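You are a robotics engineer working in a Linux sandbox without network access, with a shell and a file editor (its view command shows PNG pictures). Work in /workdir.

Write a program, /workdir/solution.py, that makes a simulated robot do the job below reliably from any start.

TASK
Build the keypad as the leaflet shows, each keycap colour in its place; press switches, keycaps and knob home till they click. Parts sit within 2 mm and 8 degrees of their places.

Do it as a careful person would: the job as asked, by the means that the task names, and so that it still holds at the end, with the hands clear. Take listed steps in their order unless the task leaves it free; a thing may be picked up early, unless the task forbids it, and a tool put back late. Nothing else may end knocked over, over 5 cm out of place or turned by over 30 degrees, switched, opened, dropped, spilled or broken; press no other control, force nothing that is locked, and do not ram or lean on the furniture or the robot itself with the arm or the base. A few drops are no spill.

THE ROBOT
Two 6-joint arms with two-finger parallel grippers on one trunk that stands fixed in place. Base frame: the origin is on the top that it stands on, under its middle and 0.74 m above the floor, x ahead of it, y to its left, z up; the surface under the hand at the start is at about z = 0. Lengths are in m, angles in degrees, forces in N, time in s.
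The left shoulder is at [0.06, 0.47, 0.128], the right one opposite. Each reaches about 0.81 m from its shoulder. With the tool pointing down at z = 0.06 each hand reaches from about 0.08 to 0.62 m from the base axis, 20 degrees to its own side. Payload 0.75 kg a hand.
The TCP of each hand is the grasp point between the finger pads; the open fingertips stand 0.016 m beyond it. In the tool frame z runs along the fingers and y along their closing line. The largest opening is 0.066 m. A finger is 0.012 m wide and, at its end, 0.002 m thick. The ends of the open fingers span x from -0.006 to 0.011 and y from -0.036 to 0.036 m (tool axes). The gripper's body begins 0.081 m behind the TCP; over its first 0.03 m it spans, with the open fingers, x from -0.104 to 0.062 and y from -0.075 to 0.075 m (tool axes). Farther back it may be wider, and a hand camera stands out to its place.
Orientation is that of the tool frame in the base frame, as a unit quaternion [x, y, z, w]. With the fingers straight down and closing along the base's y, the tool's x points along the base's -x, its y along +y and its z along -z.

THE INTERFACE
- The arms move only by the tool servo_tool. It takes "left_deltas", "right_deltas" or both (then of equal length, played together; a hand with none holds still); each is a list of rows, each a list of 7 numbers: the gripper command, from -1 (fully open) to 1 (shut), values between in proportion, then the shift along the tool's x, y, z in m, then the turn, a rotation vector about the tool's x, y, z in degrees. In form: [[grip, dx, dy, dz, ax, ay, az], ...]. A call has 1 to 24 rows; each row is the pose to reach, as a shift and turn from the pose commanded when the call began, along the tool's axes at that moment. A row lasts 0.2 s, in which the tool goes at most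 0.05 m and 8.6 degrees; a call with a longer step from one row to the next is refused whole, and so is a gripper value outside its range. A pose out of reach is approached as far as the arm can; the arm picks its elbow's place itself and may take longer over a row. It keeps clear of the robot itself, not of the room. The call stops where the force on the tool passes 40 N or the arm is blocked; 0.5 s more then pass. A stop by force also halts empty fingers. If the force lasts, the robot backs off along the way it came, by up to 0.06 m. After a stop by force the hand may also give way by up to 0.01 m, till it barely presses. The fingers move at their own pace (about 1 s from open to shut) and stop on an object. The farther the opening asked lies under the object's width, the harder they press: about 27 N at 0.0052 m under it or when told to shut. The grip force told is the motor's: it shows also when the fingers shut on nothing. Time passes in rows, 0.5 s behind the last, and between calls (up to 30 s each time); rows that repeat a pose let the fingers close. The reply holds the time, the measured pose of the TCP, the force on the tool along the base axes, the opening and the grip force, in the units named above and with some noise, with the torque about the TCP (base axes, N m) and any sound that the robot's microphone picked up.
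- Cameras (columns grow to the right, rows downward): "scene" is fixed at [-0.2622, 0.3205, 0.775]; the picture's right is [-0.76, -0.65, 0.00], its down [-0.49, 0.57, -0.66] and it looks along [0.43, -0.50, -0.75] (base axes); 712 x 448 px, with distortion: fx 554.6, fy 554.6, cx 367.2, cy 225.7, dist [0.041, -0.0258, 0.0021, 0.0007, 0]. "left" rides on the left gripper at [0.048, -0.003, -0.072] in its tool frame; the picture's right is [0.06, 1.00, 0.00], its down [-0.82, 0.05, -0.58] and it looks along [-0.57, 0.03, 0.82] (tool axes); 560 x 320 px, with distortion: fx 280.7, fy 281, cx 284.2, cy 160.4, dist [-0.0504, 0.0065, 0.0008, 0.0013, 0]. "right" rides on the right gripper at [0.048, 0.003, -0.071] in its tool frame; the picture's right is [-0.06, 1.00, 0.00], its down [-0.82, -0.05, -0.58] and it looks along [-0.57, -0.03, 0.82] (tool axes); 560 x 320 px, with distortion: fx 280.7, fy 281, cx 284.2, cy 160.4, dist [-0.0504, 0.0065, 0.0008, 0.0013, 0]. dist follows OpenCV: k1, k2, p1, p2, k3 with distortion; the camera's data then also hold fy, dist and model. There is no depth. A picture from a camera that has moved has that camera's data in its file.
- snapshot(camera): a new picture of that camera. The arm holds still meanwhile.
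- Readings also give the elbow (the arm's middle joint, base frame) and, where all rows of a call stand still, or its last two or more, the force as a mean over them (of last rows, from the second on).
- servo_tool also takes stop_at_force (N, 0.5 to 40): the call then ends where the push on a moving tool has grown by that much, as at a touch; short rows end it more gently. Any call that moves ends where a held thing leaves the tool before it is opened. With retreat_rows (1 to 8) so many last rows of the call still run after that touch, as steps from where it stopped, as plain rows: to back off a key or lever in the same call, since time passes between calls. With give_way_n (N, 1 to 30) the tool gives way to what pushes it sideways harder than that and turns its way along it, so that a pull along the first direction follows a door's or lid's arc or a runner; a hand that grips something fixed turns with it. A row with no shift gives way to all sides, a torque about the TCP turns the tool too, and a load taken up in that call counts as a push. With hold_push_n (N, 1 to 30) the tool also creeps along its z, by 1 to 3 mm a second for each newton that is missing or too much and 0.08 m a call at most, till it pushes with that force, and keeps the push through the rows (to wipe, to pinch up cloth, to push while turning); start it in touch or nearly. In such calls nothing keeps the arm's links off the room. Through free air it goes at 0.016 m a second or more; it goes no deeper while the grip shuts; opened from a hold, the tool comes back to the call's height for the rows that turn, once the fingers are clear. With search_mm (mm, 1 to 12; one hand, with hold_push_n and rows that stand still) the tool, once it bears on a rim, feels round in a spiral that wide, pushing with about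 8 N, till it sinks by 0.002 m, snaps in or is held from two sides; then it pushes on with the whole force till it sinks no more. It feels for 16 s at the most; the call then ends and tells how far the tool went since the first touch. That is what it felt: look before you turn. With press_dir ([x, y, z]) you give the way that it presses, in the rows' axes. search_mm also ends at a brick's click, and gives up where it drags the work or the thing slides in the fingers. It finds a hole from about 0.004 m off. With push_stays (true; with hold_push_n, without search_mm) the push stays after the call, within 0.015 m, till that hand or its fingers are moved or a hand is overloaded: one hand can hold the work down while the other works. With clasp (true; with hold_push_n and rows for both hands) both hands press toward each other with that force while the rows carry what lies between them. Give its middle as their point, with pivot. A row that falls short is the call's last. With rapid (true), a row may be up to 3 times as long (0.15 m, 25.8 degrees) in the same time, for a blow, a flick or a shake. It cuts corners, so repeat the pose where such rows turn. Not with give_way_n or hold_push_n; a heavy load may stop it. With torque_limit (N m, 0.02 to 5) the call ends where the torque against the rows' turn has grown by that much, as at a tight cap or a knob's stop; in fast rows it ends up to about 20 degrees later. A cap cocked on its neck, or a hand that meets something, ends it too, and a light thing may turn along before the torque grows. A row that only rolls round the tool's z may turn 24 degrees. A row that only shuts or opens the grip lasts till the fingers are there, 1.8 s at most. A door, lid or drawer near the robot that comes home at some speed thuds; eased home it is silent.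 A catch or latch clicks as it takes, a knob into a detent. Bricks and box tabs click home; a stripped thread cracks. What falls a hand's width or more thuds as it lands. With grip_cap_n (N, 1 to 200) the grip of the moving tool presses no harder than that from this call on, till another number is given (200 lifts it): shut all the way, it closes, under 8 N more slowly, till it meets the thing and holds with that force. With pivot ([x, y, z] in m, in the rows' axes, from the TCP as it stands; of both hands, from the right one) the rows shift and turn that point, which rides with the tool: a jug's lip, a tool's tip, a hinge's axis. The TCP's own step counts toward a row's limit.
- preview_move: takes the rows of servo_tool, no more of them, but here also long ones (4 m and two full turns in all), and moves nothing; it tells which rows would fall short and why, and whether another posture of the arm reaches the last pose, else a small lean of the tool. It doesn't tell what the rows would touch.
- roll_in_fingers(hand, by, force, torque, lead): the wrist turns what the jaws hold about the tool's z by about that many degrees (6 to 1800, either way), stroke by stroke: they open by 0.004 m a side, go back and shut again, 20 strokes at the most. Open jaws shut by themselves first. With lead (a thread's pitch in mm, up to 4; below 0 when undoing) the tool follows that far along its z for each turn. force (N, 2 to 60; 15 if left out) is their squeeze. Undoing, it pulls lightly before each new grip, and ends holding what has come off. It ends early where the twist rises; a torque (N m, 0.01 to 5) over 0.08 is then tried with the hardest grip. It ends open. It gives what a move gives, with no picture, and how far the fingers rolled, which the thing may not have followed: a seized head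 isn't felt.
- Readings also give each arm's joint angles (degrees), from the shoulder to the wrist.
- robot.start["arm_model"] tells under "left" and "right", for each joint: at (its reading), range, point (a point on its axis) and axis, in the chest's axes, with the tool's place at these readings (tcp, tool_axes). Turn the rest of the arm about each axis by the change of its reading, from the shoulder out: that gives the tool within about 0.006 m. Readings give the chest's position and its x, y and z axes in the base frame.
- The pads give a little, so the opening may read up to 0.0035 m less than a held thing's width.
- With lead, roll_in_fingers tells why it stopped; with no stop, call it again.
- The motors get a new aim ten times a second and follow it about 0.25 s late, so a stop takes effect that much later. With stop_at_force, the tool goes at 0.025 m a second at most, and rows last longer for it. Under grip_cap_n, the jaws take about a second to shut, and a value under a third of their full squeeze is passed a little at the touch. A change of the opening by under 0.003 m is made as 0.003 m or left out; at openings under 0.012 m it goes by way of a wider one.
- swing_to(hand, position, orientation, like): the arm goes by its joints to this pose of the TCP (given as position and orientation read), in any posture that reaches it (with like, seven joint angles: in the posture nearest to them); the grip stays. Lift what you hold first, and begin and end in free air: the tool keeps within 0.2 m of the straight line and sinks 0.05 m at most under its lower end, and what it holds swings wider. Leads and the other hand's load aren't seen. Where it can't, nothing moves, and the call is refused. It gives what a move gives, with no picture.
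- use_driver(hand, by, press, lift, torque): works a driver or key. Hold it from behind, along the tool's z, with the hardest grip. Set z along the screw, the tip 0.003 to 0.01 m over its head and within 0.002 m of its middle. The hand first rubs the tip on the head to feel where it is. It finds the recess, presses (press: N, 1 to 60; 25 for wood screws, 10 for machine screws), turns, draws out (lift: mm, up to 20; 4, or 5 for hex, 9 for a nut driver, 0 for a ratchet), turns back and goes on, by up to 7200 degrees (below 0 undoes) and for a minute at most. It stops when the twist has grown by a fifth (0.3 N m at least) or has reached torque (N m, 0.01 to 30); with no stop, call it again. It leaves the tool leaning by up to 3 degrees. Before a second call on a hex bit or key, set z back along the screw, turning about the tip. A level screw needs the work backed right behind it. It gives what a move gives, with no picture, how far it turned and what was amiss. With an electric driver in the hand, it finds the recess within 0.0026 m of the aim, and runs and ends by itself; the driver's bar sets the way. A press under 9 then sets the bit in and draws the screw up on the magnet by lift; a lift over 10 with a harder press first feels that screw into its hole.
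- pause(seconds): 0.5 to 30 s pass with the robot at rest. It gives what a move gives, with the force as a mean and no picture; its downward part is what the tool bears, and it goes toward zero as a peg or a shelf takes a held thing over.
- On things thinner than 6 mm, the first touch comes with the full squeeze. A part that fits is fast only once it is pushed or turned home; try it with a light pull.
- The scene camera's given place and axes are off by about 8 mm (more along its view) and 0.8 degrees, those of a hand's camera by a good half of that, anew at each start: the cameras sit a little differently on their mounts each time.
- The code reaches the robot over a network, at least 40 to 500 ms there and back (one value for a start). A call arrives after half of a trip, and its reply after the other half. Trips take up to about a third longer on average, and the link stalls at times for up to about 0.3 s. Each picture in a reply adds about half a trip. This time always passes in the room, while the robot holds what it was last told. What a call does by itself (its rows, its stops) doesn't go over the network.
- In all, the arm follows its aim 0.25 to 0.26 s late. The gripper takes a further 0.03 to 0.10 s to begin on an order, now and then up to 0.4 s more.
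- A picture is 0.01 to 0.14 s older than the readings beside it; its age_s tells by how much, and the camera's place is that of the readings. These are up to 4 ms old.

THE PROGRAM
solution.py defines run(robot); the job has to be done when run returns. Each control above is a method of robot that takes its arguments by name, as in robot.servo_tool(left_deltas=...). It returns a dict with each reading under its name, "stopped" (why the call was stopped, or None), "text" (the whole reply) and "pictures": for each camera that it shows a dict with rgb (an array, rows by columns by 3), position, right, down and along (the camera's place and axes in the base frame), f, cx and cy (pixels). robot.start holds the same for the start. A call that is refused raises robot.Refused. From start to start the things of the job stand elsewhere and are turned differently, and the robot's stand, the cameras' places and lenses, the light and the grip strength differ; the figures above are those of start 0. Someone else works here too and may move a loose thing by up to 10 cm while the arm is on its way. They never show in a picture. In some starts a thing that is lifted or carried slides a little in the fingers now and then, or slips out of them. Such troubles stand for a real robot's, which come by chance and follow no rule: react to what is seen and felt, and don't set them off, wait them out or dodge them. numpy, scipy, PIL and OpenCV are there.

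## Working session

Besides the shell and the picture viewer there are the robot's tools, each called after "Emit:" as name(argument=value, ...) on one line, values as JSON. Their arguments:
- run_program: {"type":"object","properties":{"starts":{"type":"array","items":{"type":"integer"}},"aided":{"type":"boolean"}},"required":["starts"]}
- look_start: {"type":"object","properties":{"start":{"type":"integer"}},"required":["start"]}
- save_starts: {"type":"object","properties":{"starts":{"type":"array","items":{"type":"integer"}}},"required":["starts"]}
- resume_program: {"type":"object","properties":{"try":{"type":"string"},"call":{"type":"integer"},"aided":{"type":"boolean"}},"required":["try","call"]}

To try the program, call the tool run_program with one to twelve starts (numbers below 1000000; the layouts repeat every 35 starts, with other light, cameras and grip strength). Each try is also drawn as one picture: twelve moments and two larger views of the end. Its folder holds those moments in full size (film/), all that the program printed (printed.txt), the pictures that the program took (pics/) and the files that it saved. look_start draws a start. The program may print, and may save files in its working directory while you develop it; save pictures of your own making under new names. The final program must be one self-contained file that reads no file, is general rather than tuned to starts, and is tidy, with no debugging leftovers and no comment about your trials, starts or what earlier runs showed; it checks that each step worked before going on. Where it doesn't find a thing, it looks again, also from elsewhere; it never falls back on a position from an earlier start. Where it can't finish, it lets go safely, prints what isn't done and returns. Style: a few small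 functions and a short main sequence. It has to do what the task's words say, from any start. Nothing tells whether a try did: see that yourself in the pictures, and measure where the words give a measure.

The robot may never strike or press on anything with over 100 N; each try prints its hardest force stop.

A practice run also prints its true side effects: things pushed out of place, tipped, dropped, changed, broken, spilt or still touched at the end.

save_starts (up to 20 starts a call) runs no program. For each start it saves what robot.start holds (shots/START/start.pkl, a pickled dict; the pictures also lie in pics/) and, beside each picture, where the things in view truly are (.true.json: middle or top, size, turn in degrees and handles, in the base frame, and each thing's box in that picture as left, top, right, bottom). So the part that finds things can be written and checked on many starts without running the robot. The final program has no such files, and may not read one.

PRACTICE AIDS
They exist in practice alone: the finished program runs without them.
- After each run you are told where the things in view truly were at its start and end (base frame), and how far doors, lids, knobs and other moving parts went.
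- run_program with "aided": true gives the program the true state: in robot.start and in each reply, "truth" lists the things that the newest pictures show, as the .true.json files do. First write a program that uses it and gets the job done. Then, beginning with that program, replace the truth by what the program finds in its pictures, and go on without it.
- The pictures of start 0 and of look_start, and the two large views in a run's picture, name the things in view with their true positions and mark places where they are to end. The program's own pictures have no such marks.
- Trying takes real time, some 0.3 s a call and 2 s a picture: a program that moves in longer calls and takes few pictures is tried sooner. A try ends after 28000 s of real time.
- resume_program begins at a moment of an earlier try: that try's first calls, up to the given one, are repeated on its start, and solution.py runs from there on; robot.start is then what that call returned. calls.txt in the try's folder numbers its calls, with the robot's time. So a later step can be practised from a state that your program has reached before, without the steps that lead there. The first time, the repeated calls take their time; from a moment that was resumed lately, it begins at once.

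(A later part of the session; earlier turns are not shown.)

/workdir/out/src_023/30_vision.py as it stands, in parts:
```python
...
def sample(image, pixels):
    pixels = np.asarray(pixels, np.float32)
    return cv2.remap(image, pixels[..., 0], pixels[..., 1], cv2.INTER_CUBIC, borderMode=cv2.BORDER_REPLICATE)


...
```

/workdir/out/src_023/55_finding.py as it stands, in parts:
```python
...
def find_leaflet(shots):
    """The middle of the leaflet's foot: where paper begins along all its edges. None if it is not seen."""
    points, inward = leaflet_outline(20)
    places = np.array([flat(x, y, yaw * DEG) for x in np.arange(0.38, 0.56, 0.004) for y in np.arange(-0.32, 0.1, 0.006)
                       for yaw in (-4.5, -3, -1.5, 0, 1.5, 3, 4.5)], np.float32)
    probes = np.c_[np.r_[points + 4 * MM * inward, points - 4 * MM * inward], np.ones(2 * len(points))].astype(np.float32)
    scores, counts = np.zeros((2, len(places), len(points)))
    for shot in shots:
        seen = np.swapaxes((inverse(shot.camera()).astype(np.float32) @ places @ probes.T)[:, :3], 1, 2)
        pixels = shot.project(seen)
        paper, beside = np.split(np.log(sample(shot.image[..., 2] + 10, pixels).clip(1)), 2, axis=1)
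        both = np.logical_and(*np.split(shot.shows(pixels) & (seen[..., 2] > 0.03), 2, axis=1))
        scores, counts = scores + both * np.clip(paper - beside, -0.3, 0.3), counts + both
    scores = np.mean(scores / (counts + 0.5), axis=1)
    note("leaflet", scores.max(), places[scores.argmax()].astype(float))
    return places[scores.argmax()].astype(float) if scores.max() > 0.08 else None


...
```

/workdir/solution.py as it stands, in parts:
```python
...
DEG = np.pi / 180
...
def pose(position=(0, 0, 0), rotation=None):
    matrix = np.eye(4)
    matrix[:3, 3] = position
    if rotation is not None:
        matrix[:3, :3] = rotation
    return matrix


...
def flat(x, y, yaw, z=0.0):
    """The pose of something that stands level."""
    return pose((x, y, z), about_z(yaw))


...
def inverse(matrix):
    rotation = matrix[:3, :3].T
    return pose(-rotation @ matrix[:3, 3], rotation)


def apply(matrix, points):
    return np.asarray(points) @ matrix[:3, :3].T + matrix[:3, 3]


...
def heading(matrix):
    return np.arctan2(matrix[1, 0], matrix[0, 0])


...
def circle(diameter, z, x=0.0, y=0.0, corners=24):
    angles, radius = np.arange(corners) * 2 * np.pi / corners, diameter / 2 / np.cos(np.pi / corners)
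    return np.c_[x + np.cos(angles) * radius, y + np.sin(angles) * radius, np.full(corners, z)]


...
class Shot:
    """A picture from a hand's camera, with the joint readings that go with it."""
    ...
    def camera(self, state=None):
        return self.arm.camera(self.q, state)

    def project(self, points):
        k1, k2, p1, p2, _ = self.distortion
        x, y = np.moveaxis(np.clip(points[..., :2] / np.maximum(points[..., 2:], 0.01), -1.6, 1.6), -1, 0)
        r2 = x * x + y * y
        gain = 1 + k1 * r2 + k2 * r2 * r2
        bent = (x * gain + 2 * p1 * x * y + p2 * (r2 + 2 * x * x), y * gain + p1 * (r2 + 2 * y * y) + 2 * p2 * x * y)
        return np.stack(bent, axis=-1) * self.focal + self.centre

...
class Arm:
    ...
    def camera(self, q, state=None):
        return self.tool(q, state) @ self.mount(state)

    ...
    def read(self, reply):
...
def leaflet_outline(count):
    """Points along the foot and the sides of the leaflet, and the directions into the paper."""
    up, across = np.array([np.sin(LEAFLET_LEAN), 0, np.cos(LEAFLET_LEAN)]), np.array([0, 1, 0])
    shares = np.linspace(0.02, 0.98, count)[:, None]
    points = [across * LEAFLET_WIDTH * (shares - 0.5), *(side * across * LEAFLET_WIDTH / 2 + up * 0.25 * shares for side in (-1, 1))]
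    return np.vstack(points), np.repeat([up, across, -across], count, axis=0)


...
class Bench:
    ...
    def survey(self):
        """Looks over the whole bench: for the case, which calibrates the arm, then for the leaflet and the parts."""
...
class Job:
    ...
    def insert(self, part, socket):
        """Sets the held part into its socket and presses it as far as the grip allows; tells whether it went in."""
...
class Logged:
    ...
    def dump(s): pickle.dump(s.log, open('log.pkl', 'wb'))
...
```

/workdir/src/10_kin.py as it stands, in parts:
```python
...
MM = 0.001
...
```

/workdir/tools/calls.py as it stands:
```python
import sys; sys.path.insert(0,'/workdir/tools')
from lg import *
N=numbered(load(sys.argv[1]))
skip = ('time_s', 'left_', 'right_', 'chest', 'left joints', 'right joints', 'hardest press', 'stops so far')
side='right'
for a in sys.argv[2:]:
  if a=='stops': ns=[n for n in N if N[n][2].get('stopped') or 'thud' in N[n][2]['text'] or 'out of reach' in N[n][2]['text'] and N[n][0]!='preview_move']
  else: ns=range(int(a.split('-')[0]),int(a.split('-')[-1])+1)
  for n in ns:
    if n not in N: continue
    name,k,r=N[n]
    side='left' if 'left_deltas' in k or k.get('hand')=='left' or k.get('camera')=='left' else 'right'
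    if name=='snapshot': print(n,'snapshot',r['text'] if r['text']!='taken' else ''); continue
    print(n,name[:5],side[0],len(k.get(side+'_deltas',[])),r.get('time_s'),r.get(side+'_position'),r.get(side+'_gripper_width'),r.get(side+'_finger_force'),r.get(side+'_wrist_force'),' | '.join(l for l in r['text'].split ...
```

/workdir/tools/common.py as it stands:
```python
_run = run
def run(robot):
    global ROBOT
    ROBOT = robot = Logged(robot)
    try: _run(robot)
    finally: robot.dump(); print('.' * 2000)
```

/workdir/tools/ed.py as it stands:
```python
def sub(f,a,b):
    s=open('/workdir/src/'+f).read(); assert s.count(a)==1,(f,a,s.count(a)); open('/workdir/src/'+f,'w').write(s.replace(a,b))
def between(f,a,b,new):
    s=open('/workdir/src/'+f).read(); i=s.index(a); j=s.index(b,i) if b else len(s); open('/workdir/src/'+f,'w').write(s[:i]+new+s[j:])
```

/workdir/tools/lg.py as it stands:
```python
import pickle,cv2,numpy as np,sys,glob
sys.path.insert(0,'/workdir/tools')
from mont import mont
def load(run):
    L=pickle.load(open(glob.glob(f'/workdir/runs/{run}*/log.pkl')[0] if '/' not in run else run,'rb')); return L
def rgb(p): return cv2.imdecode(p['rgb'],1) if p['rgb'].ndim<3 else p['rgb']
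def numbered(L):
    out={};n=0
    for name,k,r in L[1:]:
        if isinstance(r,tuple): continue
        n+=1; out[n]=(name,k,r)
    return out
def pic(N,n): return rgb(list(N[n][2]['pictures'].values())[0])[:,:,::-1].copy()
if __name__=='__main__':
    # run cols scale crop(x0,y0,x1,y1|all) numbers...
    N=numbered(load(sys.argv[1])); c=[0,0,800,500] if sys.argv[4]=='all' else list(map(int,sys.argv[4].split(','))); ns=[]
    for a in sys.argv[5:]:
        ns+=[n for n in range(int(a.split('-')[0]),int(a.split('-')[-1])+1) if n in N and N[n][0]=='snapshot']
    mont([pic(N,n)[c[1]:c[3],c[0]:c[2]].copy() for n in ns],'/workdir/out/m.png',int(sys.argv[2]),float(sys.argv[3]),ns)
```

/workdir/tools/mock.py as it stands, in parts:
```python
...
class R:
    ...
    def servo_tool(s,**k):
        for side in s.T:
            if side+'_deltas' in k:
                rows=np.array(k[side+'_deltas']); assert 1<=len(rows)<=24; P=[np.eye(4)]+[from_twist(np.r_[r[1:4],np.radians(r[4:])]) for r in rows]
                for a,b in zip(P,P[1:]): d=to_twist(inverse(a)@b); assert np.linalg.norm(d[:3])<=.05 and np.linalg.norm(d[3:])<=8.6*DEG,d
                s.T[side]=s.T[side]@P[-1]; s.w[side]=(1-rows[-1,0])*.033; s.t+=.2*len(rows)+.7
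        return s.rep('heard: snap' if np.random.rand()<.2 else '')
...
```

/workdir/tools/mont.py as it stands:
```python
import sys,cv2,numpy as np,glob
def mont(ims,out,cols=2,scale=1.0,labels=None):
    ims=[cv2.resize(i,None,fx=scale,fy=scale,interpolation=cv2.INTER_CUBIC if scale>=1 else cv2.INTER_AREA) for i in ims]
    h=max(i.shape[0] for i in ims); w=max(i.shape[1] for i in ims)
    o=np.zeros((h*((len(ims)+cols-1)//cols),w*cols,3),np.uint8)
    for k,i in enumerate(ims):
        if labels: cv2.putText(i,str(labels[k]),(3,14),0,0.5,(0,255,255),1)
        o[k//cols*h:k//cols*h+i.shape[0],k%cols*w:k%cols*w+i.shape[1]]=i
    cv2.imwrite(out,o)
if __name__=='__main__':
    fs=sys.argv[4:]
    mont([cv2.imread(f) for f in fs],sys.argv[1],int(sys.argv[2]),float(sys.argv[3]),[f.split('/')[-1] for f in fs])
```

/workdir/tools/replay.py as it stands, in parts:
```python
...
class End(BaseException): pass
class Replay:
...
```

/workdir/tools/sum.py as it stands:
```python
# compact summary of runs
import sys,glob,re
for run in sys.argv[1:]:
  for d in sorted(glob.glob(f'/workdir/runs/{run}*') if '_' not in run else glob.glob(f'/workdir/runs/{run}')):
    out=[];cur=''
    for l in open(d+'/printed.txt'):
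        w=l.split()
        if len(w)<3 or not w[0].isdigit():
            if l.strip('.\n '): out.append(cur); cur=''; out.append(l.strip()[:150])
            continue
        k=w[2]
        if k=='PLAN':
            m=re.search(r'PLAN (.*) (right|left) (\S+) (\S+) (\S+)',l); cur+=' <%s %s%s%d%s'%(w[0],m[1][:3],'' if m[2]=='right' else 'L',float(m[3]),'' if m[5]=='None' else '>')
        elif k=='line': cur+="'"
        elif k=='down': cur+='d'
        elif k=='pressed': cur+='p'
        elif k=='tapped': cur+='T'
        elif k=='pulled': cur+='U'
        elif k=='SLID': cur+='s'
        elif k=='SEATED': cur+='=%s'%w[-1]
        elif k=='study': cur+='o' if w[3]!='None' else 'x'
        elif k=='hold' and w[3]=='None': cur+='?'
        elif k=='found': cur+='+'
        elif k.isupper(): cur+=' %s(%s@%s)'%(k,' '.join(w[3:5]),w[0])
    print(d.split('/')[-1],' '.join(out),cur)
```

```bash
cd /workdir; sed -i "s/'.' \* 2000/'.' * 2600/" tools/common.py; python tools/sum.py 027; grep -h 'pulled' runs/027*/printed.txt; python tools/calls.py 027_start29 stops
```

```text
027_start13  xxxxxxoo+++++++++++++ <53 swi0''''d'dp=1 <89 swi0'''d'd''''dp=1 <135 swi-8''''dp=1 <165 swi-8'''dp=1 <193 swi-29'''dp'T=1 <229 swi-35''''''dp'T=1 <273 red0'''dp=1 <299 yel0''dp=1 <324 gre0''d''dp=1 <358 blu-8''dp=1 <383 whi0'''dp=1 <411 pur0''''dp=1 <441 kno0'''sd <463 kno16> <470 kno0'''''dsp'T=1
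027_start17  oooo+++++++++++++ <43 swi0''d=1 <64 swi-8''d=1 <85 swi0'''dp=1 <111 swi-8''dsp'dp=1 <149 swiL8ooooo''dp=1 <194 swi-8>' <214 swi0''dp=1 <239 red-29''dp=1 <270 yel-15'''dp=1 <296 gre0''dp=1 <321 blu0''dp=1 <345 whi-22''dp=1 <369 pur-8'''dp=1 <395 kno0'''dp=1
027_start26  oooo+++++++++++++ <43 swi0''dp=1 <68 swi0''d'd'''dp=1 <111 swi0'''dp=1 <138 swi0''dp=1 <162 swi0''''dp=1 <191 swiL-35ooooo'''''dp'T=1 <250 red0'''dp=1 <280 yel-8'''''dp=1 <312 gre0''dp=1 <337 blu0''''dp=1 <366 whi0'''d''dp=1 <401 pur0''dp=1 <432 kno-15'''dp=1
027_start6  oooo++++++++++++++ <43 swi-15'''d'''d'dp=1 <88 swi-8'''dp=1 <117 swi-8'''''dp=1 <147 swi-22'''dp=1 <175 swi-15'''d''dp=1 <212 swi-15''''d''d'dp=1 <259 red-8''dp=1 <287 yel-8''dp=1 <316 gre0'''''dp=1 <352 blu-22''dp=1 <379 whi-29''dsp=1 <406 pur-22'''dp=1 <436 kno-8'''d''dp=1
027_start8  oooo++++++++++++ <43 swi0'''''''dp=1 <78 swi0x LOST(switch@82) <82 swi0''dp=1 <107 swi-8''dp=1 STUCK(the switch@132) STUCK(the switch@132) STUCK(the switch@132) <132 red0''dp=1 <157 yel0''dp=1 STUCK(the green@182) <182 kno0'''dsp'T=1
  92  174.0 pulled 15.30 15.30 False
161 servo r 4 289.0 [0.0677, -0.2851, 0.0377] 0.0135 23.2 [-1.8, -6.4, 23.3] right hand out of reach, approached as far as the arm can: row 2 (row 2: the arm would meet the robot's body; short by 0.004 m and 1.0 degrees)
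162 servo r 7 290.3 [0.0676, -0.2851, 0.0376] 0.0135 23.0 [-1.3, -6.1, 24.1] right hand out of reach, approached as far as the arm can: row 2 (row 2: the arm would meet the robot's body; short by 0.005 m and 2.0 degrees)
163 servo r 8 291.3 [0.0676, -0.2851, 0.0376] 0.0135 23.7 [-2.2, -6.7, 23.6] right hand out of reach, approached as far as the arm can: row 1 (row 1: the arm would meet the robot's body; short by 0.004 m and 1.0 degrees)
164 servo r 9 292.3 [0.0676, -0.2851, 0.0376] 0.0135 23.3 [-1.9, -5.9, 24.0] right hand out of reach, approached as far as the arm can: row 1 (row 1: the arm would meet the robot's body; short by 0.004 m and 1.0 degrees)
165 servo r 11 293.3 [0.0676, -0.2851, 0.0375] 0.0135 23.1 [-2.3, -6.7, 23.9] right hand out of reach, approached as far as the arm can: row 1 (row 1: the arm would meet the robot's body; short by 0.003 m and 1.0 degrees)
177 servo r 5 310.2 [0.0677, -0.2858, 0.0369] 0.0135 23.6 [-0.4, -1.0, 15.6] right hand out of reach, approached as far as the arm can: row 2 (row 2: the arm would meet the robot's body; short by 0.004 m and 1.0 degrees)
178 servo r 5 311.3 [0.0676, -0.2858, 0.0368] 0.0135 24.1 [-2.2, -1.2, 15.8] right hand out of reach, approached as far as the arm can: row 1 (row 1: the arm would meet the robot's body; short by 0.003 m and 1.0 degrees)
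179 servo r 7 312.3 [0.0676, -0.2858, 0.0368] 0.0135 23.8 [-1.5, -0.2, 16.1] right hand out of reach, approached as far as the arm can: row 1 (row 1: the arm would meet the robot's body; short by 0.003 m and 1.0 degrees)
180 servo r 8 313.3 [0.0675, -0.2858, 0.0368] 0.0135 24.0 [-2.0, -0.6, 14.9] right hand out of reach, approached as far as the arm can: row 1 (row 1: the arm would meet the robot's body; short by 0.004 m and 1.0 degrees)
181 servo r 10 314.3 [0.0675, -0.2858, 0.0367] 0.0135 24.4 [-0.9, -1.7, 13.9] right hand out of reach, approached as far as the arm can: row 1 (row 1: the arm would meet the robot's body; short by 0.003 m and 1.0 degrees)
194 servo r 5 332.3 [0.0667, -0.2869, 0.0362] 0.0135 23.9 [-4.3, -3.7, 0.8] right hand out of reach, approached as far as the arm can: row 2 (row 2: the arm would meet the robot's body; short by 0.002 m and 6.0 degrees)
197 servo r 13 337.8 [0.0682, -0.2818, 0.0434] 0.0135 24.0 [1.8, 1.6, 6.4] right hand out of reach, approached as far as the arm can: row 11 (row 11: the arm would meet the robot's body; short by 0.003 m and 0.0 degrees)
198 servo r 5 338.8 [0.068, -0.2819, 0.0433] 0.0135 23.7 [1.6, 0.9, 6.2] right hand out of reach, approached as far as the arm can: row 1 (row 1: the arm would meet the robot's body; short by 0.006 m and 1.0 degrees)
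199 servo r 10 339.8 [0.0679, -0.2821, 0.0433] 0.0135 24.1 [1.5, 0.1, 5.5] right hand out of reach, approached as far as the arm can: row 1 (row 1: the arm would meet the robot's body; short by 0.011 m and 1.0 degrees)
200 servo r 5 340.8 [0.0678, -0.2822, 0.0432] 0.0135 24.2 [0.5, 1.1, 5.7] right hand out of reach, approached as far as the arm can: row 1 (row 1: the arm would meet the robot's body; short by 0.018 m and 1.0 degrees)
201 servo r 11 341.9 [0.0677, -0.2823, 0.0431] 0.0135 24.0 [-0.2, 0.6, 5.1] right hand out of reach, approached as far as the arm can: row 1 (row 1: the arm would meet the robot's body; short by 0.021 m and 2.0 degrees)
202 servo r 5 342.9 [0.0673, -0.2823, 0.0429] 0.0135 24.2 [0.5, -0.3, 4.7] right hand out of reach, approached as far as the arm can: row 1 (row 1: the arm would meet the robot's body; short by 0.023 m and 2.0 degrees)
203 servo r 11 343.9 [0.0672, -0.2824, 0.0429] 0.0135 23.9 [0.2, 0.8, 4.2] right hand out of reach, approached as far as the arm can: row 1 (row 1: the arm would meet the robot's body; short by 0.025 m and 3.0 degrees)
204 servo r 6 344.9 [0.0671, -0.2825, 0.0428] 0.0135 23.9 [0.8, 0.2, 5.3] right hand out of reach, approached as far as the arm can: row 1 (row 1: the arm would meet the robot's body; short by 0.025 m and 4.0 degrees)
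205 servo r 12 345.9 [0.067, -0.2825, 0.0427] 0.0135 23.8 [0.3, 0.4, 4.4] right hand out of reach, approached as far as the arm can: row 1 (row 1: the arm would meet the robot's body; short by 0.025 m and 4.0 degrees)
206 servo r 6 347.0 [0.067, -0.2826, 0.0427] 0.0135 23.9 [0.6, -0.7, 4.0] right hand out of reach, approached as far as the arm can: row 1 (row 1: the arm would meet the robot's body; short by 0.029 m and 5.0 degrees)
207 servo r 12 348.0 [0.0669, -0.2826, 0.0426] 0.0135 24.0 [0.1, -0.5, 4.4] right hand out of reach, approached as far as the arm can: row 1 (row 1: the arm would meet the robot's body; short by 0.028 m and 6.0 degrees)
208 servo r 10 349.4 [0.0675, -0.2825, 0.0401] 0.0135 24.3 [0.8, -0.1, 6.4] right hand out of reach, approached as far as the arm can: row 3 (row 3: the arm would meet the robot's body; short by 0.003 m and 0.0 degrees)
210 servo r 2 351.1 [0.0674, -0.2827, 0.04] 0.0135 24.0 [0.5, 1.3, 5.8] right hand out of reach, approached as far as the arm can: row 1 (row 1: the arm would meet the robot's body; short by 0.01 m and 2.0 degrees)
211 servo r 4 352.1 [0.0673, -0.2828, 0.0399] 0.0135 23.7 [0.2, 1.3, 5.5] right hand out of reach, approached as far as the arm can: row 1 (row 1: the arm would meet the robot's body; short by 0.032 m and 4.0 degrees)
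213 servo r 4 353.8 [0.0672, -0.2829, 0.0398] 0.0135 23.5 [0.8, -0.4, 4.9] right hand out of reach, approached as far as the arm can: row 1 (row 1: the arm would meet the robot's body; short by 0.037 m and 5.0 degrees)
214 servo r 7 354.8 [0.0672, -0.283, 0.0397] 0.0135 24.1 [0.2, 0.1, 4.6] right hand out of reach, approached as far as the arm can: row 1 (row 1: the arm would meet the robot's body; short by 0.041 m and 7.0 degrees)
215 servo r 6 355.8 [0.0671, -0.283, 0.0397] 0.0135 23.8 [-0.9, 0.2, 4.1] right hand out of reach, approached as far as the arm can: row 1 (row 1: the arm would meet the robot's body; short by 0.022 m and 3.0 degrees)
216 servo r 9 356.8 [0.0668, -0.2833, 0.0397] 0.0135 23.8 [0.2, -0.7, 3.9] right hand out of reach, approached as far as the arm can: row 1 (row 1: the arm would meet the robot's body; short by 0.026 m and 4.0 degrees)
217 servo r 6 357.9 [0.0667, -0.2833, 0.0396] 0.0135 23.9 [0.2, 0.0, 4.8] right hand out of reach, approached as far as the arm can: row 1 (row 1: the arm would meet the robot's body; short by 0.028 m and 4.0 degrees)
218 servo r 9 358.9 [0.0667, -0.2834, 0.0396] 0.0135 23.5 [0.2, 0.4, 4.4] right hand out of reach, approached as far as the arm can: row 1 (row 1: the arm would meet the robot's body; short by 0.031 m and 4.0 degrees)
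219 servo r 6 359.9 [0.0667, -0.2834, 0.0396] 0.0135 23.3 [-0.9, 0.1, 3.6] right hand out of reach, approached as far as the arm can: row 1 (row 1: the arm would meet the robot's body; short by 0.033 m and 5.0 degrees)
220 servo r 10 360.9 [0.0666, -0.2835, 0.0395] 0.0135 24.2 [-1.1, -0.8, 4.2] right hand out of reach, approached as far as the arm can: row 1 (row 1: the arm would meet the robot's body; short by 0.034 m and 5.0 degrees)
221 servo r 6 361.9 [0.0666, -0.2835, 0.0395] 0.0135 24.2 [-1.3, -0.5, 3.8] right hand out of reach, approached as far as the arm can: row 1 (row 1: the arm would meet the robot's body; short by 0.035 m and 5.0 degrees)
222 servo r 11 362.9 [0.0666, -0.2835, 0.0394] 0.0135 24.1 [-0.4, -1.0, 3.6] right hand out of reach, approached as far as the arm can: row 1 (row 1: the arm would meet the robot's body; short by 0.036 m and 6.0 degrees)
223 servo r 7 363.9 [0.0666, -0.2835, 0.0394] 0.0135 23.6 [-0.1, -0.3, 4.8] right hand out of reach, approached as far as the arm can: row 1 (row 1: the arm would meet the robot's body; short by 0.036 m and 6.0 degrees)
224 servo r 11 365.0 [0.0666, -0.2836, 0.0393] 0.0135 23.7 [-0.3, -1.0, 3.6] right hand out of reach, approached as far as the arm can: row 1 (row 1: the arm would meet the robot's body; short by 0.035 m and 6.0 degrees)
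225 servo r 10 366.2 [0.0666, -0.2836, 0.0393] 0.0135 24.3 [-1.1, 0.7, 2.7] right hand out of reach, approached as far as the arm can: row 2 (row 2: the arm would meet the robot's body; short by 0.003 m and 0.0 degrees)
227 servo r 5 367.8 [0.0666, -0.2836, 0.0393] 0.0135 23.9 [0.3, -1.3, 3.3] right hand out of reach, approached as far as the arm can: row 1 (row 1: the arm would meet the robot's body; short by 0.009 m and 2.0 degrees)
228 servo r 6 368.9 [0.0665, -0.2836, 0.0392] 0.0135 23.8 [-0.7, -0.6, 3.4] right hand out of reach, approached as far as the arm can: row 1 (row 1: the arm would meet the robot's body; short by 0.027 m and 6.0 degrees)
235 servo r 7 375.9 [0.066, -0.2836, 0.0389] 0.0141 7.6 [-4.7, -2.3, 2.5] right hand out of reach, approached as far as the arm can: row 1 (row 1: the arm would meet the robot's body; short by 0.02 m and 4.0 degrees)
236 servo r 24 377.2 [0.0661, -0.2835, 0.0389] 0.0141 7.2 [-3.3, -2.2, 2.4] right hand out of reach, approached as far as the arm can: row 1 (row 1: the arm would meet the robot's body; short by 0.024 m and 4.0 degrees)
237 servo r 7 378.2 [0.0662, -0.2834, 0.0389] 0.0141 7.0 [-4.1, -2.9, 1.7] right hand out of reach, approached as far as the arm can: row 1 (row 1: the arm would meet the robot's body; short by 0.021 m and 4.0 degrees)
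238 servo r 24 379.6 [0.0664, -0.2833, 0.0389] 0.0141 6.8 [-3.8, -1.2, 2.4] right hand out of reach, approached as far as the arm can: row 1 (row 1: the arm would meet the robot's body; short by 0.021 m and 4.0 degrees)
```

```bash
cd /workdir && grep -h ' leaflet \| wall ' runs/027*/printed.txt; python tools/lg.py 027_start8 3 0.7 all 8-42
```

```text
  52  105.0 leaflet 0.11 [ 452. -188.    0.] rpy [ 0.  0. -3.]
  52  105.0 wall 0.46 -572.00 39.00
  42   84.5 leaflet 0.06 [ 476. -212.    0.] rpy [0. 0. 0.]
  42   84.5 wall 0.49 -582.00 47.00
  42   80.2 leaflet 0.10 [ 504. -200.    0.] rpy [0.  0.  4.5]
  42   80.2 wall 0.48 -628.00 40.00
  41   79.3 leaflet 0.10 [436.  28.   0.] rpy [0. 0. 0.]
  41   79.3 wall 0.48 -570.00 55.00
  42   86.7 leaflet 0.09 [ 492. -248.    0.] rpy [ 0.   0.  -4.5]
  42   86.7 wall 0.44 -630.00 19.00
  42   77.3 leaflet 0.08 [ 468. -170.    0.] rpy [0.  0.  4.5]
  42   77.3 wall 0.49 -628.00 37.00
```

View /workdir/out/m.png

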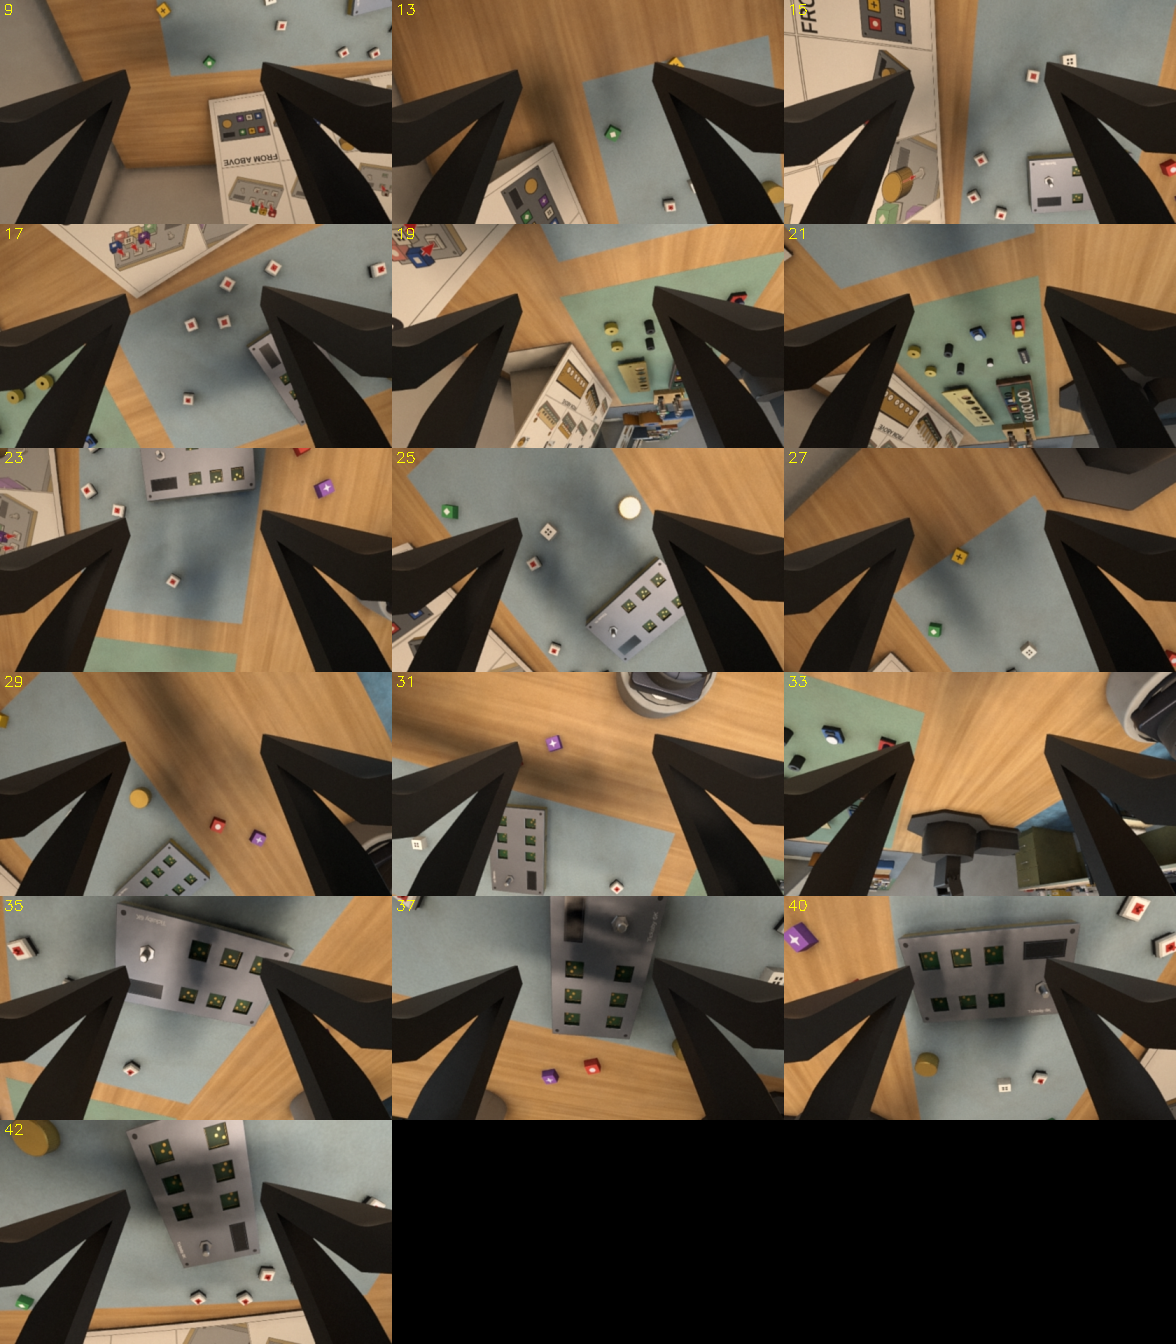

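```bash
cd /workdir && cat > tools/leaf.py <<'E'
# caches the survey shots (with final camera poses) of logged runs
import sys,json,re,os; sys.path.insert(0,'/workdir/tools')
from replay import *
import numpy as np
for run in sys.argv[1:]:
    g={'note':lambda *a:None}; exec(open(glob.glob(f'/workdir/runs/{run}/solution.py')[0]).read().split('# =========')[0],g)
    def grab(shots):
        pickle.dump([dict(image=s.image.astype(np.uint8),clear=s.clear,cam=s.camera(),focal=s.focal,centre=s.centre,distortion=s.distortion) for s in shots],open(f'/workdir/out/shots_{run}.pkl','wb')); raise End()
    g['find_leaflet']=grab; g['Arm'].can_reach=lambda s,t:True
    try: g['Job'](Replay(load(run))).bench.survey()
    except End: pass
E
(python tools/leaf.py 027_start8 027_start17 027_start26 027_start29 027_start6 027_start13 023_start0 023_start9 & python tools/leaf.py 023_start5 023_start12 023_start14 020_start3 020_start7 020_start22; wait); cat > tools/leaf2.py <<'E'
import sys,json; sys.path.insert(0,'/workdir/tools')
from lg import *
exec(''.join(open(f).read() for f in sorted(glob.glob('/workdir/src/*.py'))))
def note(*a): print(*[x if not isinstance(x,np.ndarray) else (x[:2,3]*1e3).round().tolist()+[round(heading(x)/DEG,1)] for x in a],end=' ')
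def shots(run):
    out=[]
    for d in pickle.load(open(f'/workdir/out/shots_{run}.pkl','rb')):
        s=Shot.__new__(Shot); s.__dict__.update(d); s.image=d['image'].astype(np.float32); s.camera=lambda c=d['cam']:c; s._maps=None; out.append(s)
    return out
def truth(run):
    s=int(run.split('start')[1]); t=[t for f in glob.glob(f'/workdir/shots/{s}/pics/*.true.json') for t in json.load(open(f))['things'] if t['name']=='keypad leaflet']
    return [flat(*x['centre'][:2],(x['yaw']+90)*DEG)@pose((-.0965,0,0)) for x in t[:1]]
if __name__=='__main__':
    ims=[]
    for run,ids in (('027_start8',(0,2,3)),('027_start6',(0,1,2)),('027_start17',(0,2,3))):
        S=shots(run); P=truth(run) or [flat(.468,-.170,4.5*DEG) if '8' in run[4:] else flat(.476,-.212,0)]
        for i in ids:
            im=S[i].image[:,:,::-1].astype(np.uint8).copy(); p=apply(inverse(S[i].camera())@P[0],leaflet_outline(40)[0])
            for u in S[i].project(p[p[:,2]>.03]): cv2.circle(im,tuple(u.round().astype(int).tolist()),1,(0,0,255),-1)
            ims.append(im)
    mont(ims,'/workdir/out/m.png',3,.8)
E
python tools/leaf2.py; python - <<'E'
import json,glob
print([t for f in glob.glob('/workdir/shots/6/pics/*.true.json') for t in json.load(open(f))['things'] if 'leaflet' in t['name']][:1])
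E
```

```text
[{'name': 'keypad leaflet', 'centre': [0.577, -0.251, 0.133], 'size': [0.42, 0.193, 0.265], 'yaw': -94.0, 'tilt': 0, 'foot_top_z': [0.0, 0.265], 'box': [15, 21, 302, 318]}]
```

View /workdir/out/m.png

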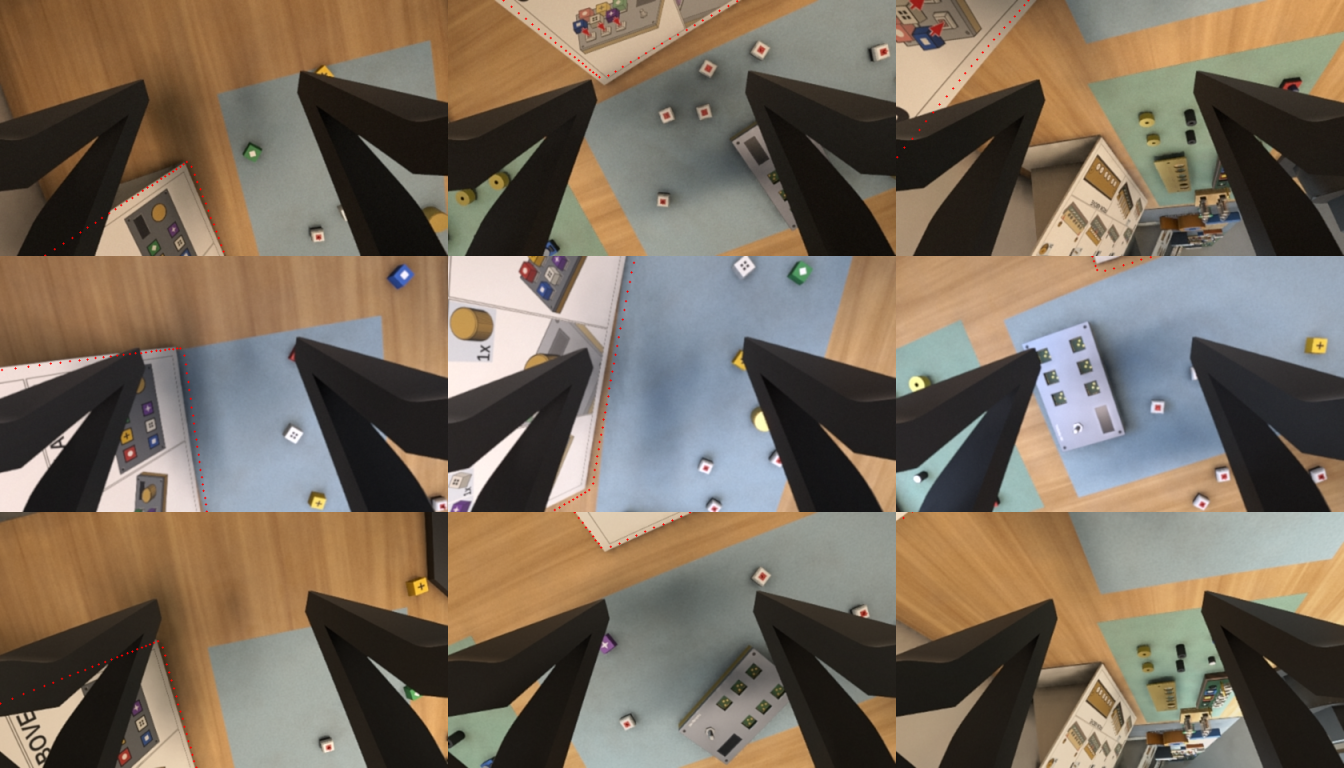

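```bash
cd /workdir && python - <<'E'
exec(open('tools/ed.py').read())
sub('55_finding.py','sample(shot.image[..., 2] + 10, pixels)','sample(shot.image.min(axis=2) + 10, pixels)')
sub('55_finding.py','np.r_[points + 4 * MM * inward, points - 4 * MM * inward]','np.r_[points + 5 * MM * inward, points - 5 * MM * inward]')
sub('55_finding.py','''    scores = np.mean(scores / (counts + 0.5), axis=1)
    note("leaflet", scores.max(), places[scores.argmax()].astype(float))
    return places[scores.argmax()].astype(float) if scores.max() > 0.08 else None''','''    scores = np.sum(scores / (counts + 0.5), axis=1) / (np.sum(counts > 0, axis=1) + 15)
    note("leaflet", scores.max(), places[scores.argmax()].astype(float), scores[np.abs(places[:, 0, 3] - places[scores.argmax(), 0, 3]) > 0.025].max())
    return places[scores.argmax()].astype(float) if scores.max() > 0.05 else None''')
E
python - <<'E'
import sys; sys.path.insert(0,'/workdir/tools')
from leaf2 import *
for f in sorted(glob.glob('/workdir/out/shots_*.pkl')):
    run=f[19:-4]; print(run,end=' '); find_leaflet(shots(run)); note(*truth(run)); print()
E
```

```text
020_start22 leaflet 0.10481677101612934 [460.0, -20.0, np.float64(4.5)] 0.08959770934516882  
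020_start3 leaflet 0.16117610561858817 [444.0, -200.0, np.float64(-4.5)] 0.07678830481710888  
020_start7 leaflet 0.170405650510289 [416.0, -134.0, np.float64(3.0)] 0.06677451973869687 [413.0, -130.0, np.float64(3.0)] 
023_start0 leaflet 0.15738345928608424 [400.0, -98.0, np.float64(4.5)] 0.08005399821566886 [408.0, -102.0, np.float64(3.0)] 
023_start12 leaflet 0.1412244954076754 [520.0, -68.0, np.float64(0.0)] 0.05893047544691298  
023_start14 leaflet 0.1635869887818402 [420.0, -212.0, np.float64(-3.0)] 0.07519828262242599  
023_start5 leaflet 0.15826104631289392 [472.0, -86.0, np.float64(1.5)] 0.05919354067736374  
023_start9 leaflet 0.1572324409686699 [472.0, -140.0, np.float64(1.5)] 0.07051324369587424 [475.0, -156.0, np.float64(1.0)] 
027_start13 leaflet 0.14420766090013967 [452.0, -188.0, np.float64(-3.0)] 0.06296050316757627  
027_start17 leaflet 0.11734156869038814 [476.0, -212.0, np.float64(0.0)] 0.046369171142578124  
027_start26 leaflet 0.1370000054438909 [504.0, -200.0, np.float64(4.5)] 0.06489082057066638  
027_start29 leaflet 0.14465088711116778 [436.0, 22.0, np.float64(0.0)] 0.06043370069892706 [446.0, 10.0, np.float64(-2.0)] 
027_start6 leaflet 0.14124351629974152 [488.0, -248.0, np.float64(-4.5)] 0.07467524806658428 [481.0, -244.0, np.float64(-4.0)] 
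027_start8 leaflet 0.111486802869664 [468.0, -170.0, np.float64(4.5)] 0.060474113424619044  
```

```bash
cd /workdir && python tools/calls.py 027_start29 140-147 | cut -c1-150; cat > solution.py <<'E'
import numpy as np
from scipy.spatial.transform import Rotation
def run(robot):
    r=robot.start; R=Rotation.from_quat(r['right_orientation']).as_matrix(); t=[r['time_s']]
    def rows(d,n): v=R.T@np.array(d); return [[1,*(v*(i+1)/n).tolist(),0,0,0] for i in range(n)]
    def go(d,n):
        r=robot.servo_tool(right_deltas=rows(d,n)); print('go',d,n,round(r['time_s']-t[0],1),r['right_position'],r['stopped'],[l[50:] for l in r['text'].split('\n') if 'reach' in l]); t[0]=r['time_s']
    def pre(d,n): print('  pre',d,robot.preview_move(right_deltas=rows(d,n))['text'][:200])
    go([0,0,0.01],2)
    pre([0,-0.06,0],12)
    go([0,-0.06,0],12)
    pre([0,0,0],1); go([0,0,0],2)
    go([0,0.01,0],1); go([0,0,0],2); go([0,0.02,0],4)
    go([0,-0.06,0],2); pre([0,0,0],1); go([0,0,0],2); go([0,0.01,0],2); go([0,0.04,0],1); go([0,0,0],2)
E
```

```text
140 servo r 6 252.6 [0.2645, 0.0837, 0.0183] 0.0258 0.2 [-3.5, -6.9, 1.8] 
141 servo r 5 254.4 [0.2646, 0.0841, 0.0248] 0.0258 0.1 [1.1, 0.7, -8.2] 
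142 servo r 6 256.4 [0.2647, 0.0855, 0.0214] 0.0258 0.0 [1.3, 1.3, 5.4] 
143 servo r 2 257.6 [0.2638, 0.0856, 0.0214] 0.0258 0.2 [-0.7, -0.6, -0.1] 
144 servo r 1 259.7 [0.2638, 0.0861, 0.0221] 0.0141 5.9 [-0.5, -1.7, 0.0] 
145 servo r 4 261.3 [0.2634, 0.0855, 0.0411] 0.0141 6.2 [0.1, 2.3, -7.2] 
146 snapshot 
147 servo r 18 266.3 [0.0707, -0.284, 0.065] 0.0141 5.6 [5.4, 7.0, -0.9] 
```

Emit:
resume_program(try="027_start29", call=146)

```text
start 29: the program ran to its end; ended at 278 s after 14 calls; force stops 0; side effects: kp switch0 is still touched; picture: runs/028_start29/film.png
truly, at the start (base frame, m): keypad case middle [0.037, -0.291, 0.016], turned -110.0 degrees; key switch middle [0.269, 0.086, 0.008], turned -176.0 degrees; red keycap middle [0.324, -0.192, 0.005], turned -68.0 degrees; key switch middle [0.2, -0.176, 0.008], turned -59.0 degrees; yellow keycap middle [0.225, -0.115, 0.005], turned -23.0 degrees; key switch middle [0.285, -0.084, 0.008], turned -44.0 degrees; green keycap middle [0.315, -0.348, 0.005], turned -40.0 degrees; key switch middle [0.231, 0.059, 0.008], turned 123.0 degrees; blue keycap middle [0.337, -0.289, 0.005], turned 62.0 degrees; key switch middle [0.133, 0.116, 0.008], turned 13.0 degrees; white keycap middle [0.238, 0.017, 0.005], turned 54.0 degrees; key switch middle [0.38, -0.176, 0.008], turned -19.0 degrees; purple keycap middle [0.263, -0.176, 0.005], turned 139.0 degrees; volume knob middle [0.378, -0.402, 0.008], turned -132.0 degrees; keypad leaflet middle [0.542, 0.007, 0.133], turned -92.0 degrees; blue timer module middle [0.283, 0.26, 0.006], turned -82.0 degrees
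truly, at the end (base frame, m): keypad case middle [0.038, -0.292, 0.016], turned -111.0 degrees; key switch middle [0.271, 0.049, 0.062], turned -176.0 degrees; red keycap middle [0.324, -0.192, 0.005], turned -68.0 degrees; yellow keycap middle [0.225, -0.115, 0.005], turned -23.0 degrees; key switch middle [0.073, -0.256, 0.021], turned -110.0 degrees; green keycap middle [0.315, -0.348, 0.005], turned -40.0 degrees; key switch middle [0.231, 0.059, 0.008], turned 123.0 degrees; blue keycap middle [0.337, -0.289, 0.005], turned 62.0 degrees; key switch middle [0.133, 0.116, 0.008], turned 13.0 degrees; white keycap middle [0.238, 0.017, 0.005], turned 54.0 degrees; key switch middle [0.38, -0.176, 0.008], turned -19.0 degrees; purple keycap middle [0.263, -0.176, 0.005], turned 139.0 degrees; volume knob middle [0.378, -0.402, 0.008], turned -132.0 degrees; clock base middle [0.253, 0.51, 0.024], turned -90.0 degrees; round buzzer middle [0.283, 0.335, 0.006], turned -90.0 degrees; blue timer module middle [0.283, 0.26, 0.006], turned -82.0 degrees
go [0, 0, 0.01] 2 1.4 [0.2635, 0.0853, 0.0509] None []
  pre [0, -0.06, 0] every row is in reach
go [0, -0.06, 0] 12 3.5 [0.2638, 0.0293, 0.0578] None []
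  pre [0, 0, 0] every row is in reach
go [0, 0, 0] 2 1.5 [0.2637, 0.0289, 0.0579] None []
go [0, 0.01, 0] 1 1.0 [0.2663, 0.036, 0.067] None []
go [0, 0, 0] 2 1.2 [0.2666, 0.0365, 0.0675] None []
go [0, 0.02, 0] 4 1.7 [0.2663, 0.0573, 0.0766] None []
go [0, -0.06, 0] 2 1.2 [0.2633, 0.0002, 0.0594] None []
  pre [0, 0, 0] every row is in reach
go [0, 0, 0] 2 1.5 [0.2625, -0.0018, 0.059] None []
go [0, 0.01, 0] 2 1.2 [0.265, 0.0061, 0.0678] None []
go [0, 0.04, 0] 1 1.0 [0.2659, 0.0461, 0.0755] None []
go [0, 0, 0] 2 1.3 [0.2655, 0.048, 0.0758] None []
```

Emit:
resume_program(try="027_start29", call=147)

```text
start 29: the program ran to its end; ended at 283 s after 14 calls; force stops 0; side effects: kp switch0 is still touched; picture: runs/029_start29/film.png
truly, at the start (base frame, m): keypad case middle [0.037, -0.291, 0.016], turned -110.0 degrees; key switch middle [0.269, 0.086, 0.008], turned -176.0 degrees; red keycap middle [0.324, -0.192, 0.005], turned -68.0 degrees; key switch middle [0.2, -0.176, 0.008], turned -59.0 degrees; yellow keycap middle [0.225, -0.115, 0.005], turned -23.0 degrees; key switch middle [0.285, -0.084, 0.008], turned -44.0 degrees; green keycap middle [0.315, -0.348, 0.005], turned -40.0 degrees; key switch middle [0.231, 0.059, 0.008], turned 123.0 degrees; blue keycap middle [0.337, -0.289, 0.005], turned 62.0 degrees; key switch middle [0.133, 0.116, 0.008], turned 13.0 degrees; white keycap middle [0.238, 0.017, 0.005], turned 54.0 degrees; key switch middle [0.38, -0.176, 0.008], turned -19.0 degrees; purple keycap middle [0.263, -0.176, 0.005], turned 139.0 degrees; volume knob middle [0.378, -0.402, 0.008], turned -132.0 degrees; keypad leaflet middle [0.542, 0.007, 0.133], turned -92.0 degrees; blue timer module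 middle [0.283, 0.26, 0.006], turned -82.0 degrees
truly, at the end (base frame, m): keypad case middle [0.038, -0.292, 0.016], turned -111.0 degrees; key switch middle [0.064, -0.288, 0.058], turned -110.0 degrees; red keycap middle [0.324, -0.192, 0.005], turned -68.0 degrees; yellow keycap middle [0.225, -0.115, 0.005], turned -23.0 degrees; key switch middle [0.073, -0.256, 0.021], turned -110.0 degrees; green keycap middle [0.315, -0.348, 0.005], turned -40.0 degrees; key switch middle [0.231, 0.059, 0.008], turned 123.0 degrees; blue keycap middle [0.337, -0.289, 0.005], turned 62.0 degrees; key switch middle [0.133, 0.116, 0.008], turned 13.0 degrees; white keycap middle [0.238, 0.017, 0.005], turned 54.0 degrees; key switch middle [0.38, -0.176, 0.008], turned -19.0 degrees; purple keycap middle [0.263, -0.176, 0.005], turned 139.0 degrees; volume knob middle [0.378, -0.402, 0.008], turned -132.0 degrees; gold cover plate middle [0.373, 0.51, 0.014], turned -88.0 degrees; cover rest middle [0.373, 0.51, 0.006], turned -90.0 degrees; black sleeve middle [0.338, 0.335, 0.01], turned 90.0 degrees
go [0, 0, 0.01] 2 1.2 [0.0686, -0.2862, 0.0713] None []
  pre [0, -0.06, 0] every row is in reach
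go [0, -0.06, 0] 12 3.5 [0.0693, -0.3435, 0.0725] None []
  pre [0, 0, 0] every row is in reach
go [0, 0, 0] 2 1.6 [0.0693, -0.344, 0.0724] None []
go [0, 0.01, 0] 1 1.1 [0.0689, -0.3431, 0.0727] stopped in row 1 (right hand): the arm was blocked (upper arm on something outside); the commanded pose is now the measured one []
go [0, 0, 0] 2 1.2 [0.0692, -0.3435, 0.0725] None []
go [0, 0.02, 0] 4 1.7 [0.0674, -0.3264, 0.0726] None []
go [0, -0.06, 0] 2 1.0 [0.069, -0.3403, 0.0726] None ["arm can: row 1 (row 1: the arm would meet the robot's body; short by 0.011 m and 0.0 degrees)"]
  pre [0, 0, 0] every row is in reach
go [0, 0, 0] 2 1.5 [0.0688, -0.3408, 0.0727] None []
go [0, 0.01, 0] 2 1.2 [0.067, -0.3347, 0.0718] None []
go [0, 0.04, 0] 1 1.0 [0.0677, -0.2959, 0.0709] None []
go [0, 0, 0] 2 1.2 [0.0678, -0.2944, 0.0705] None []
```

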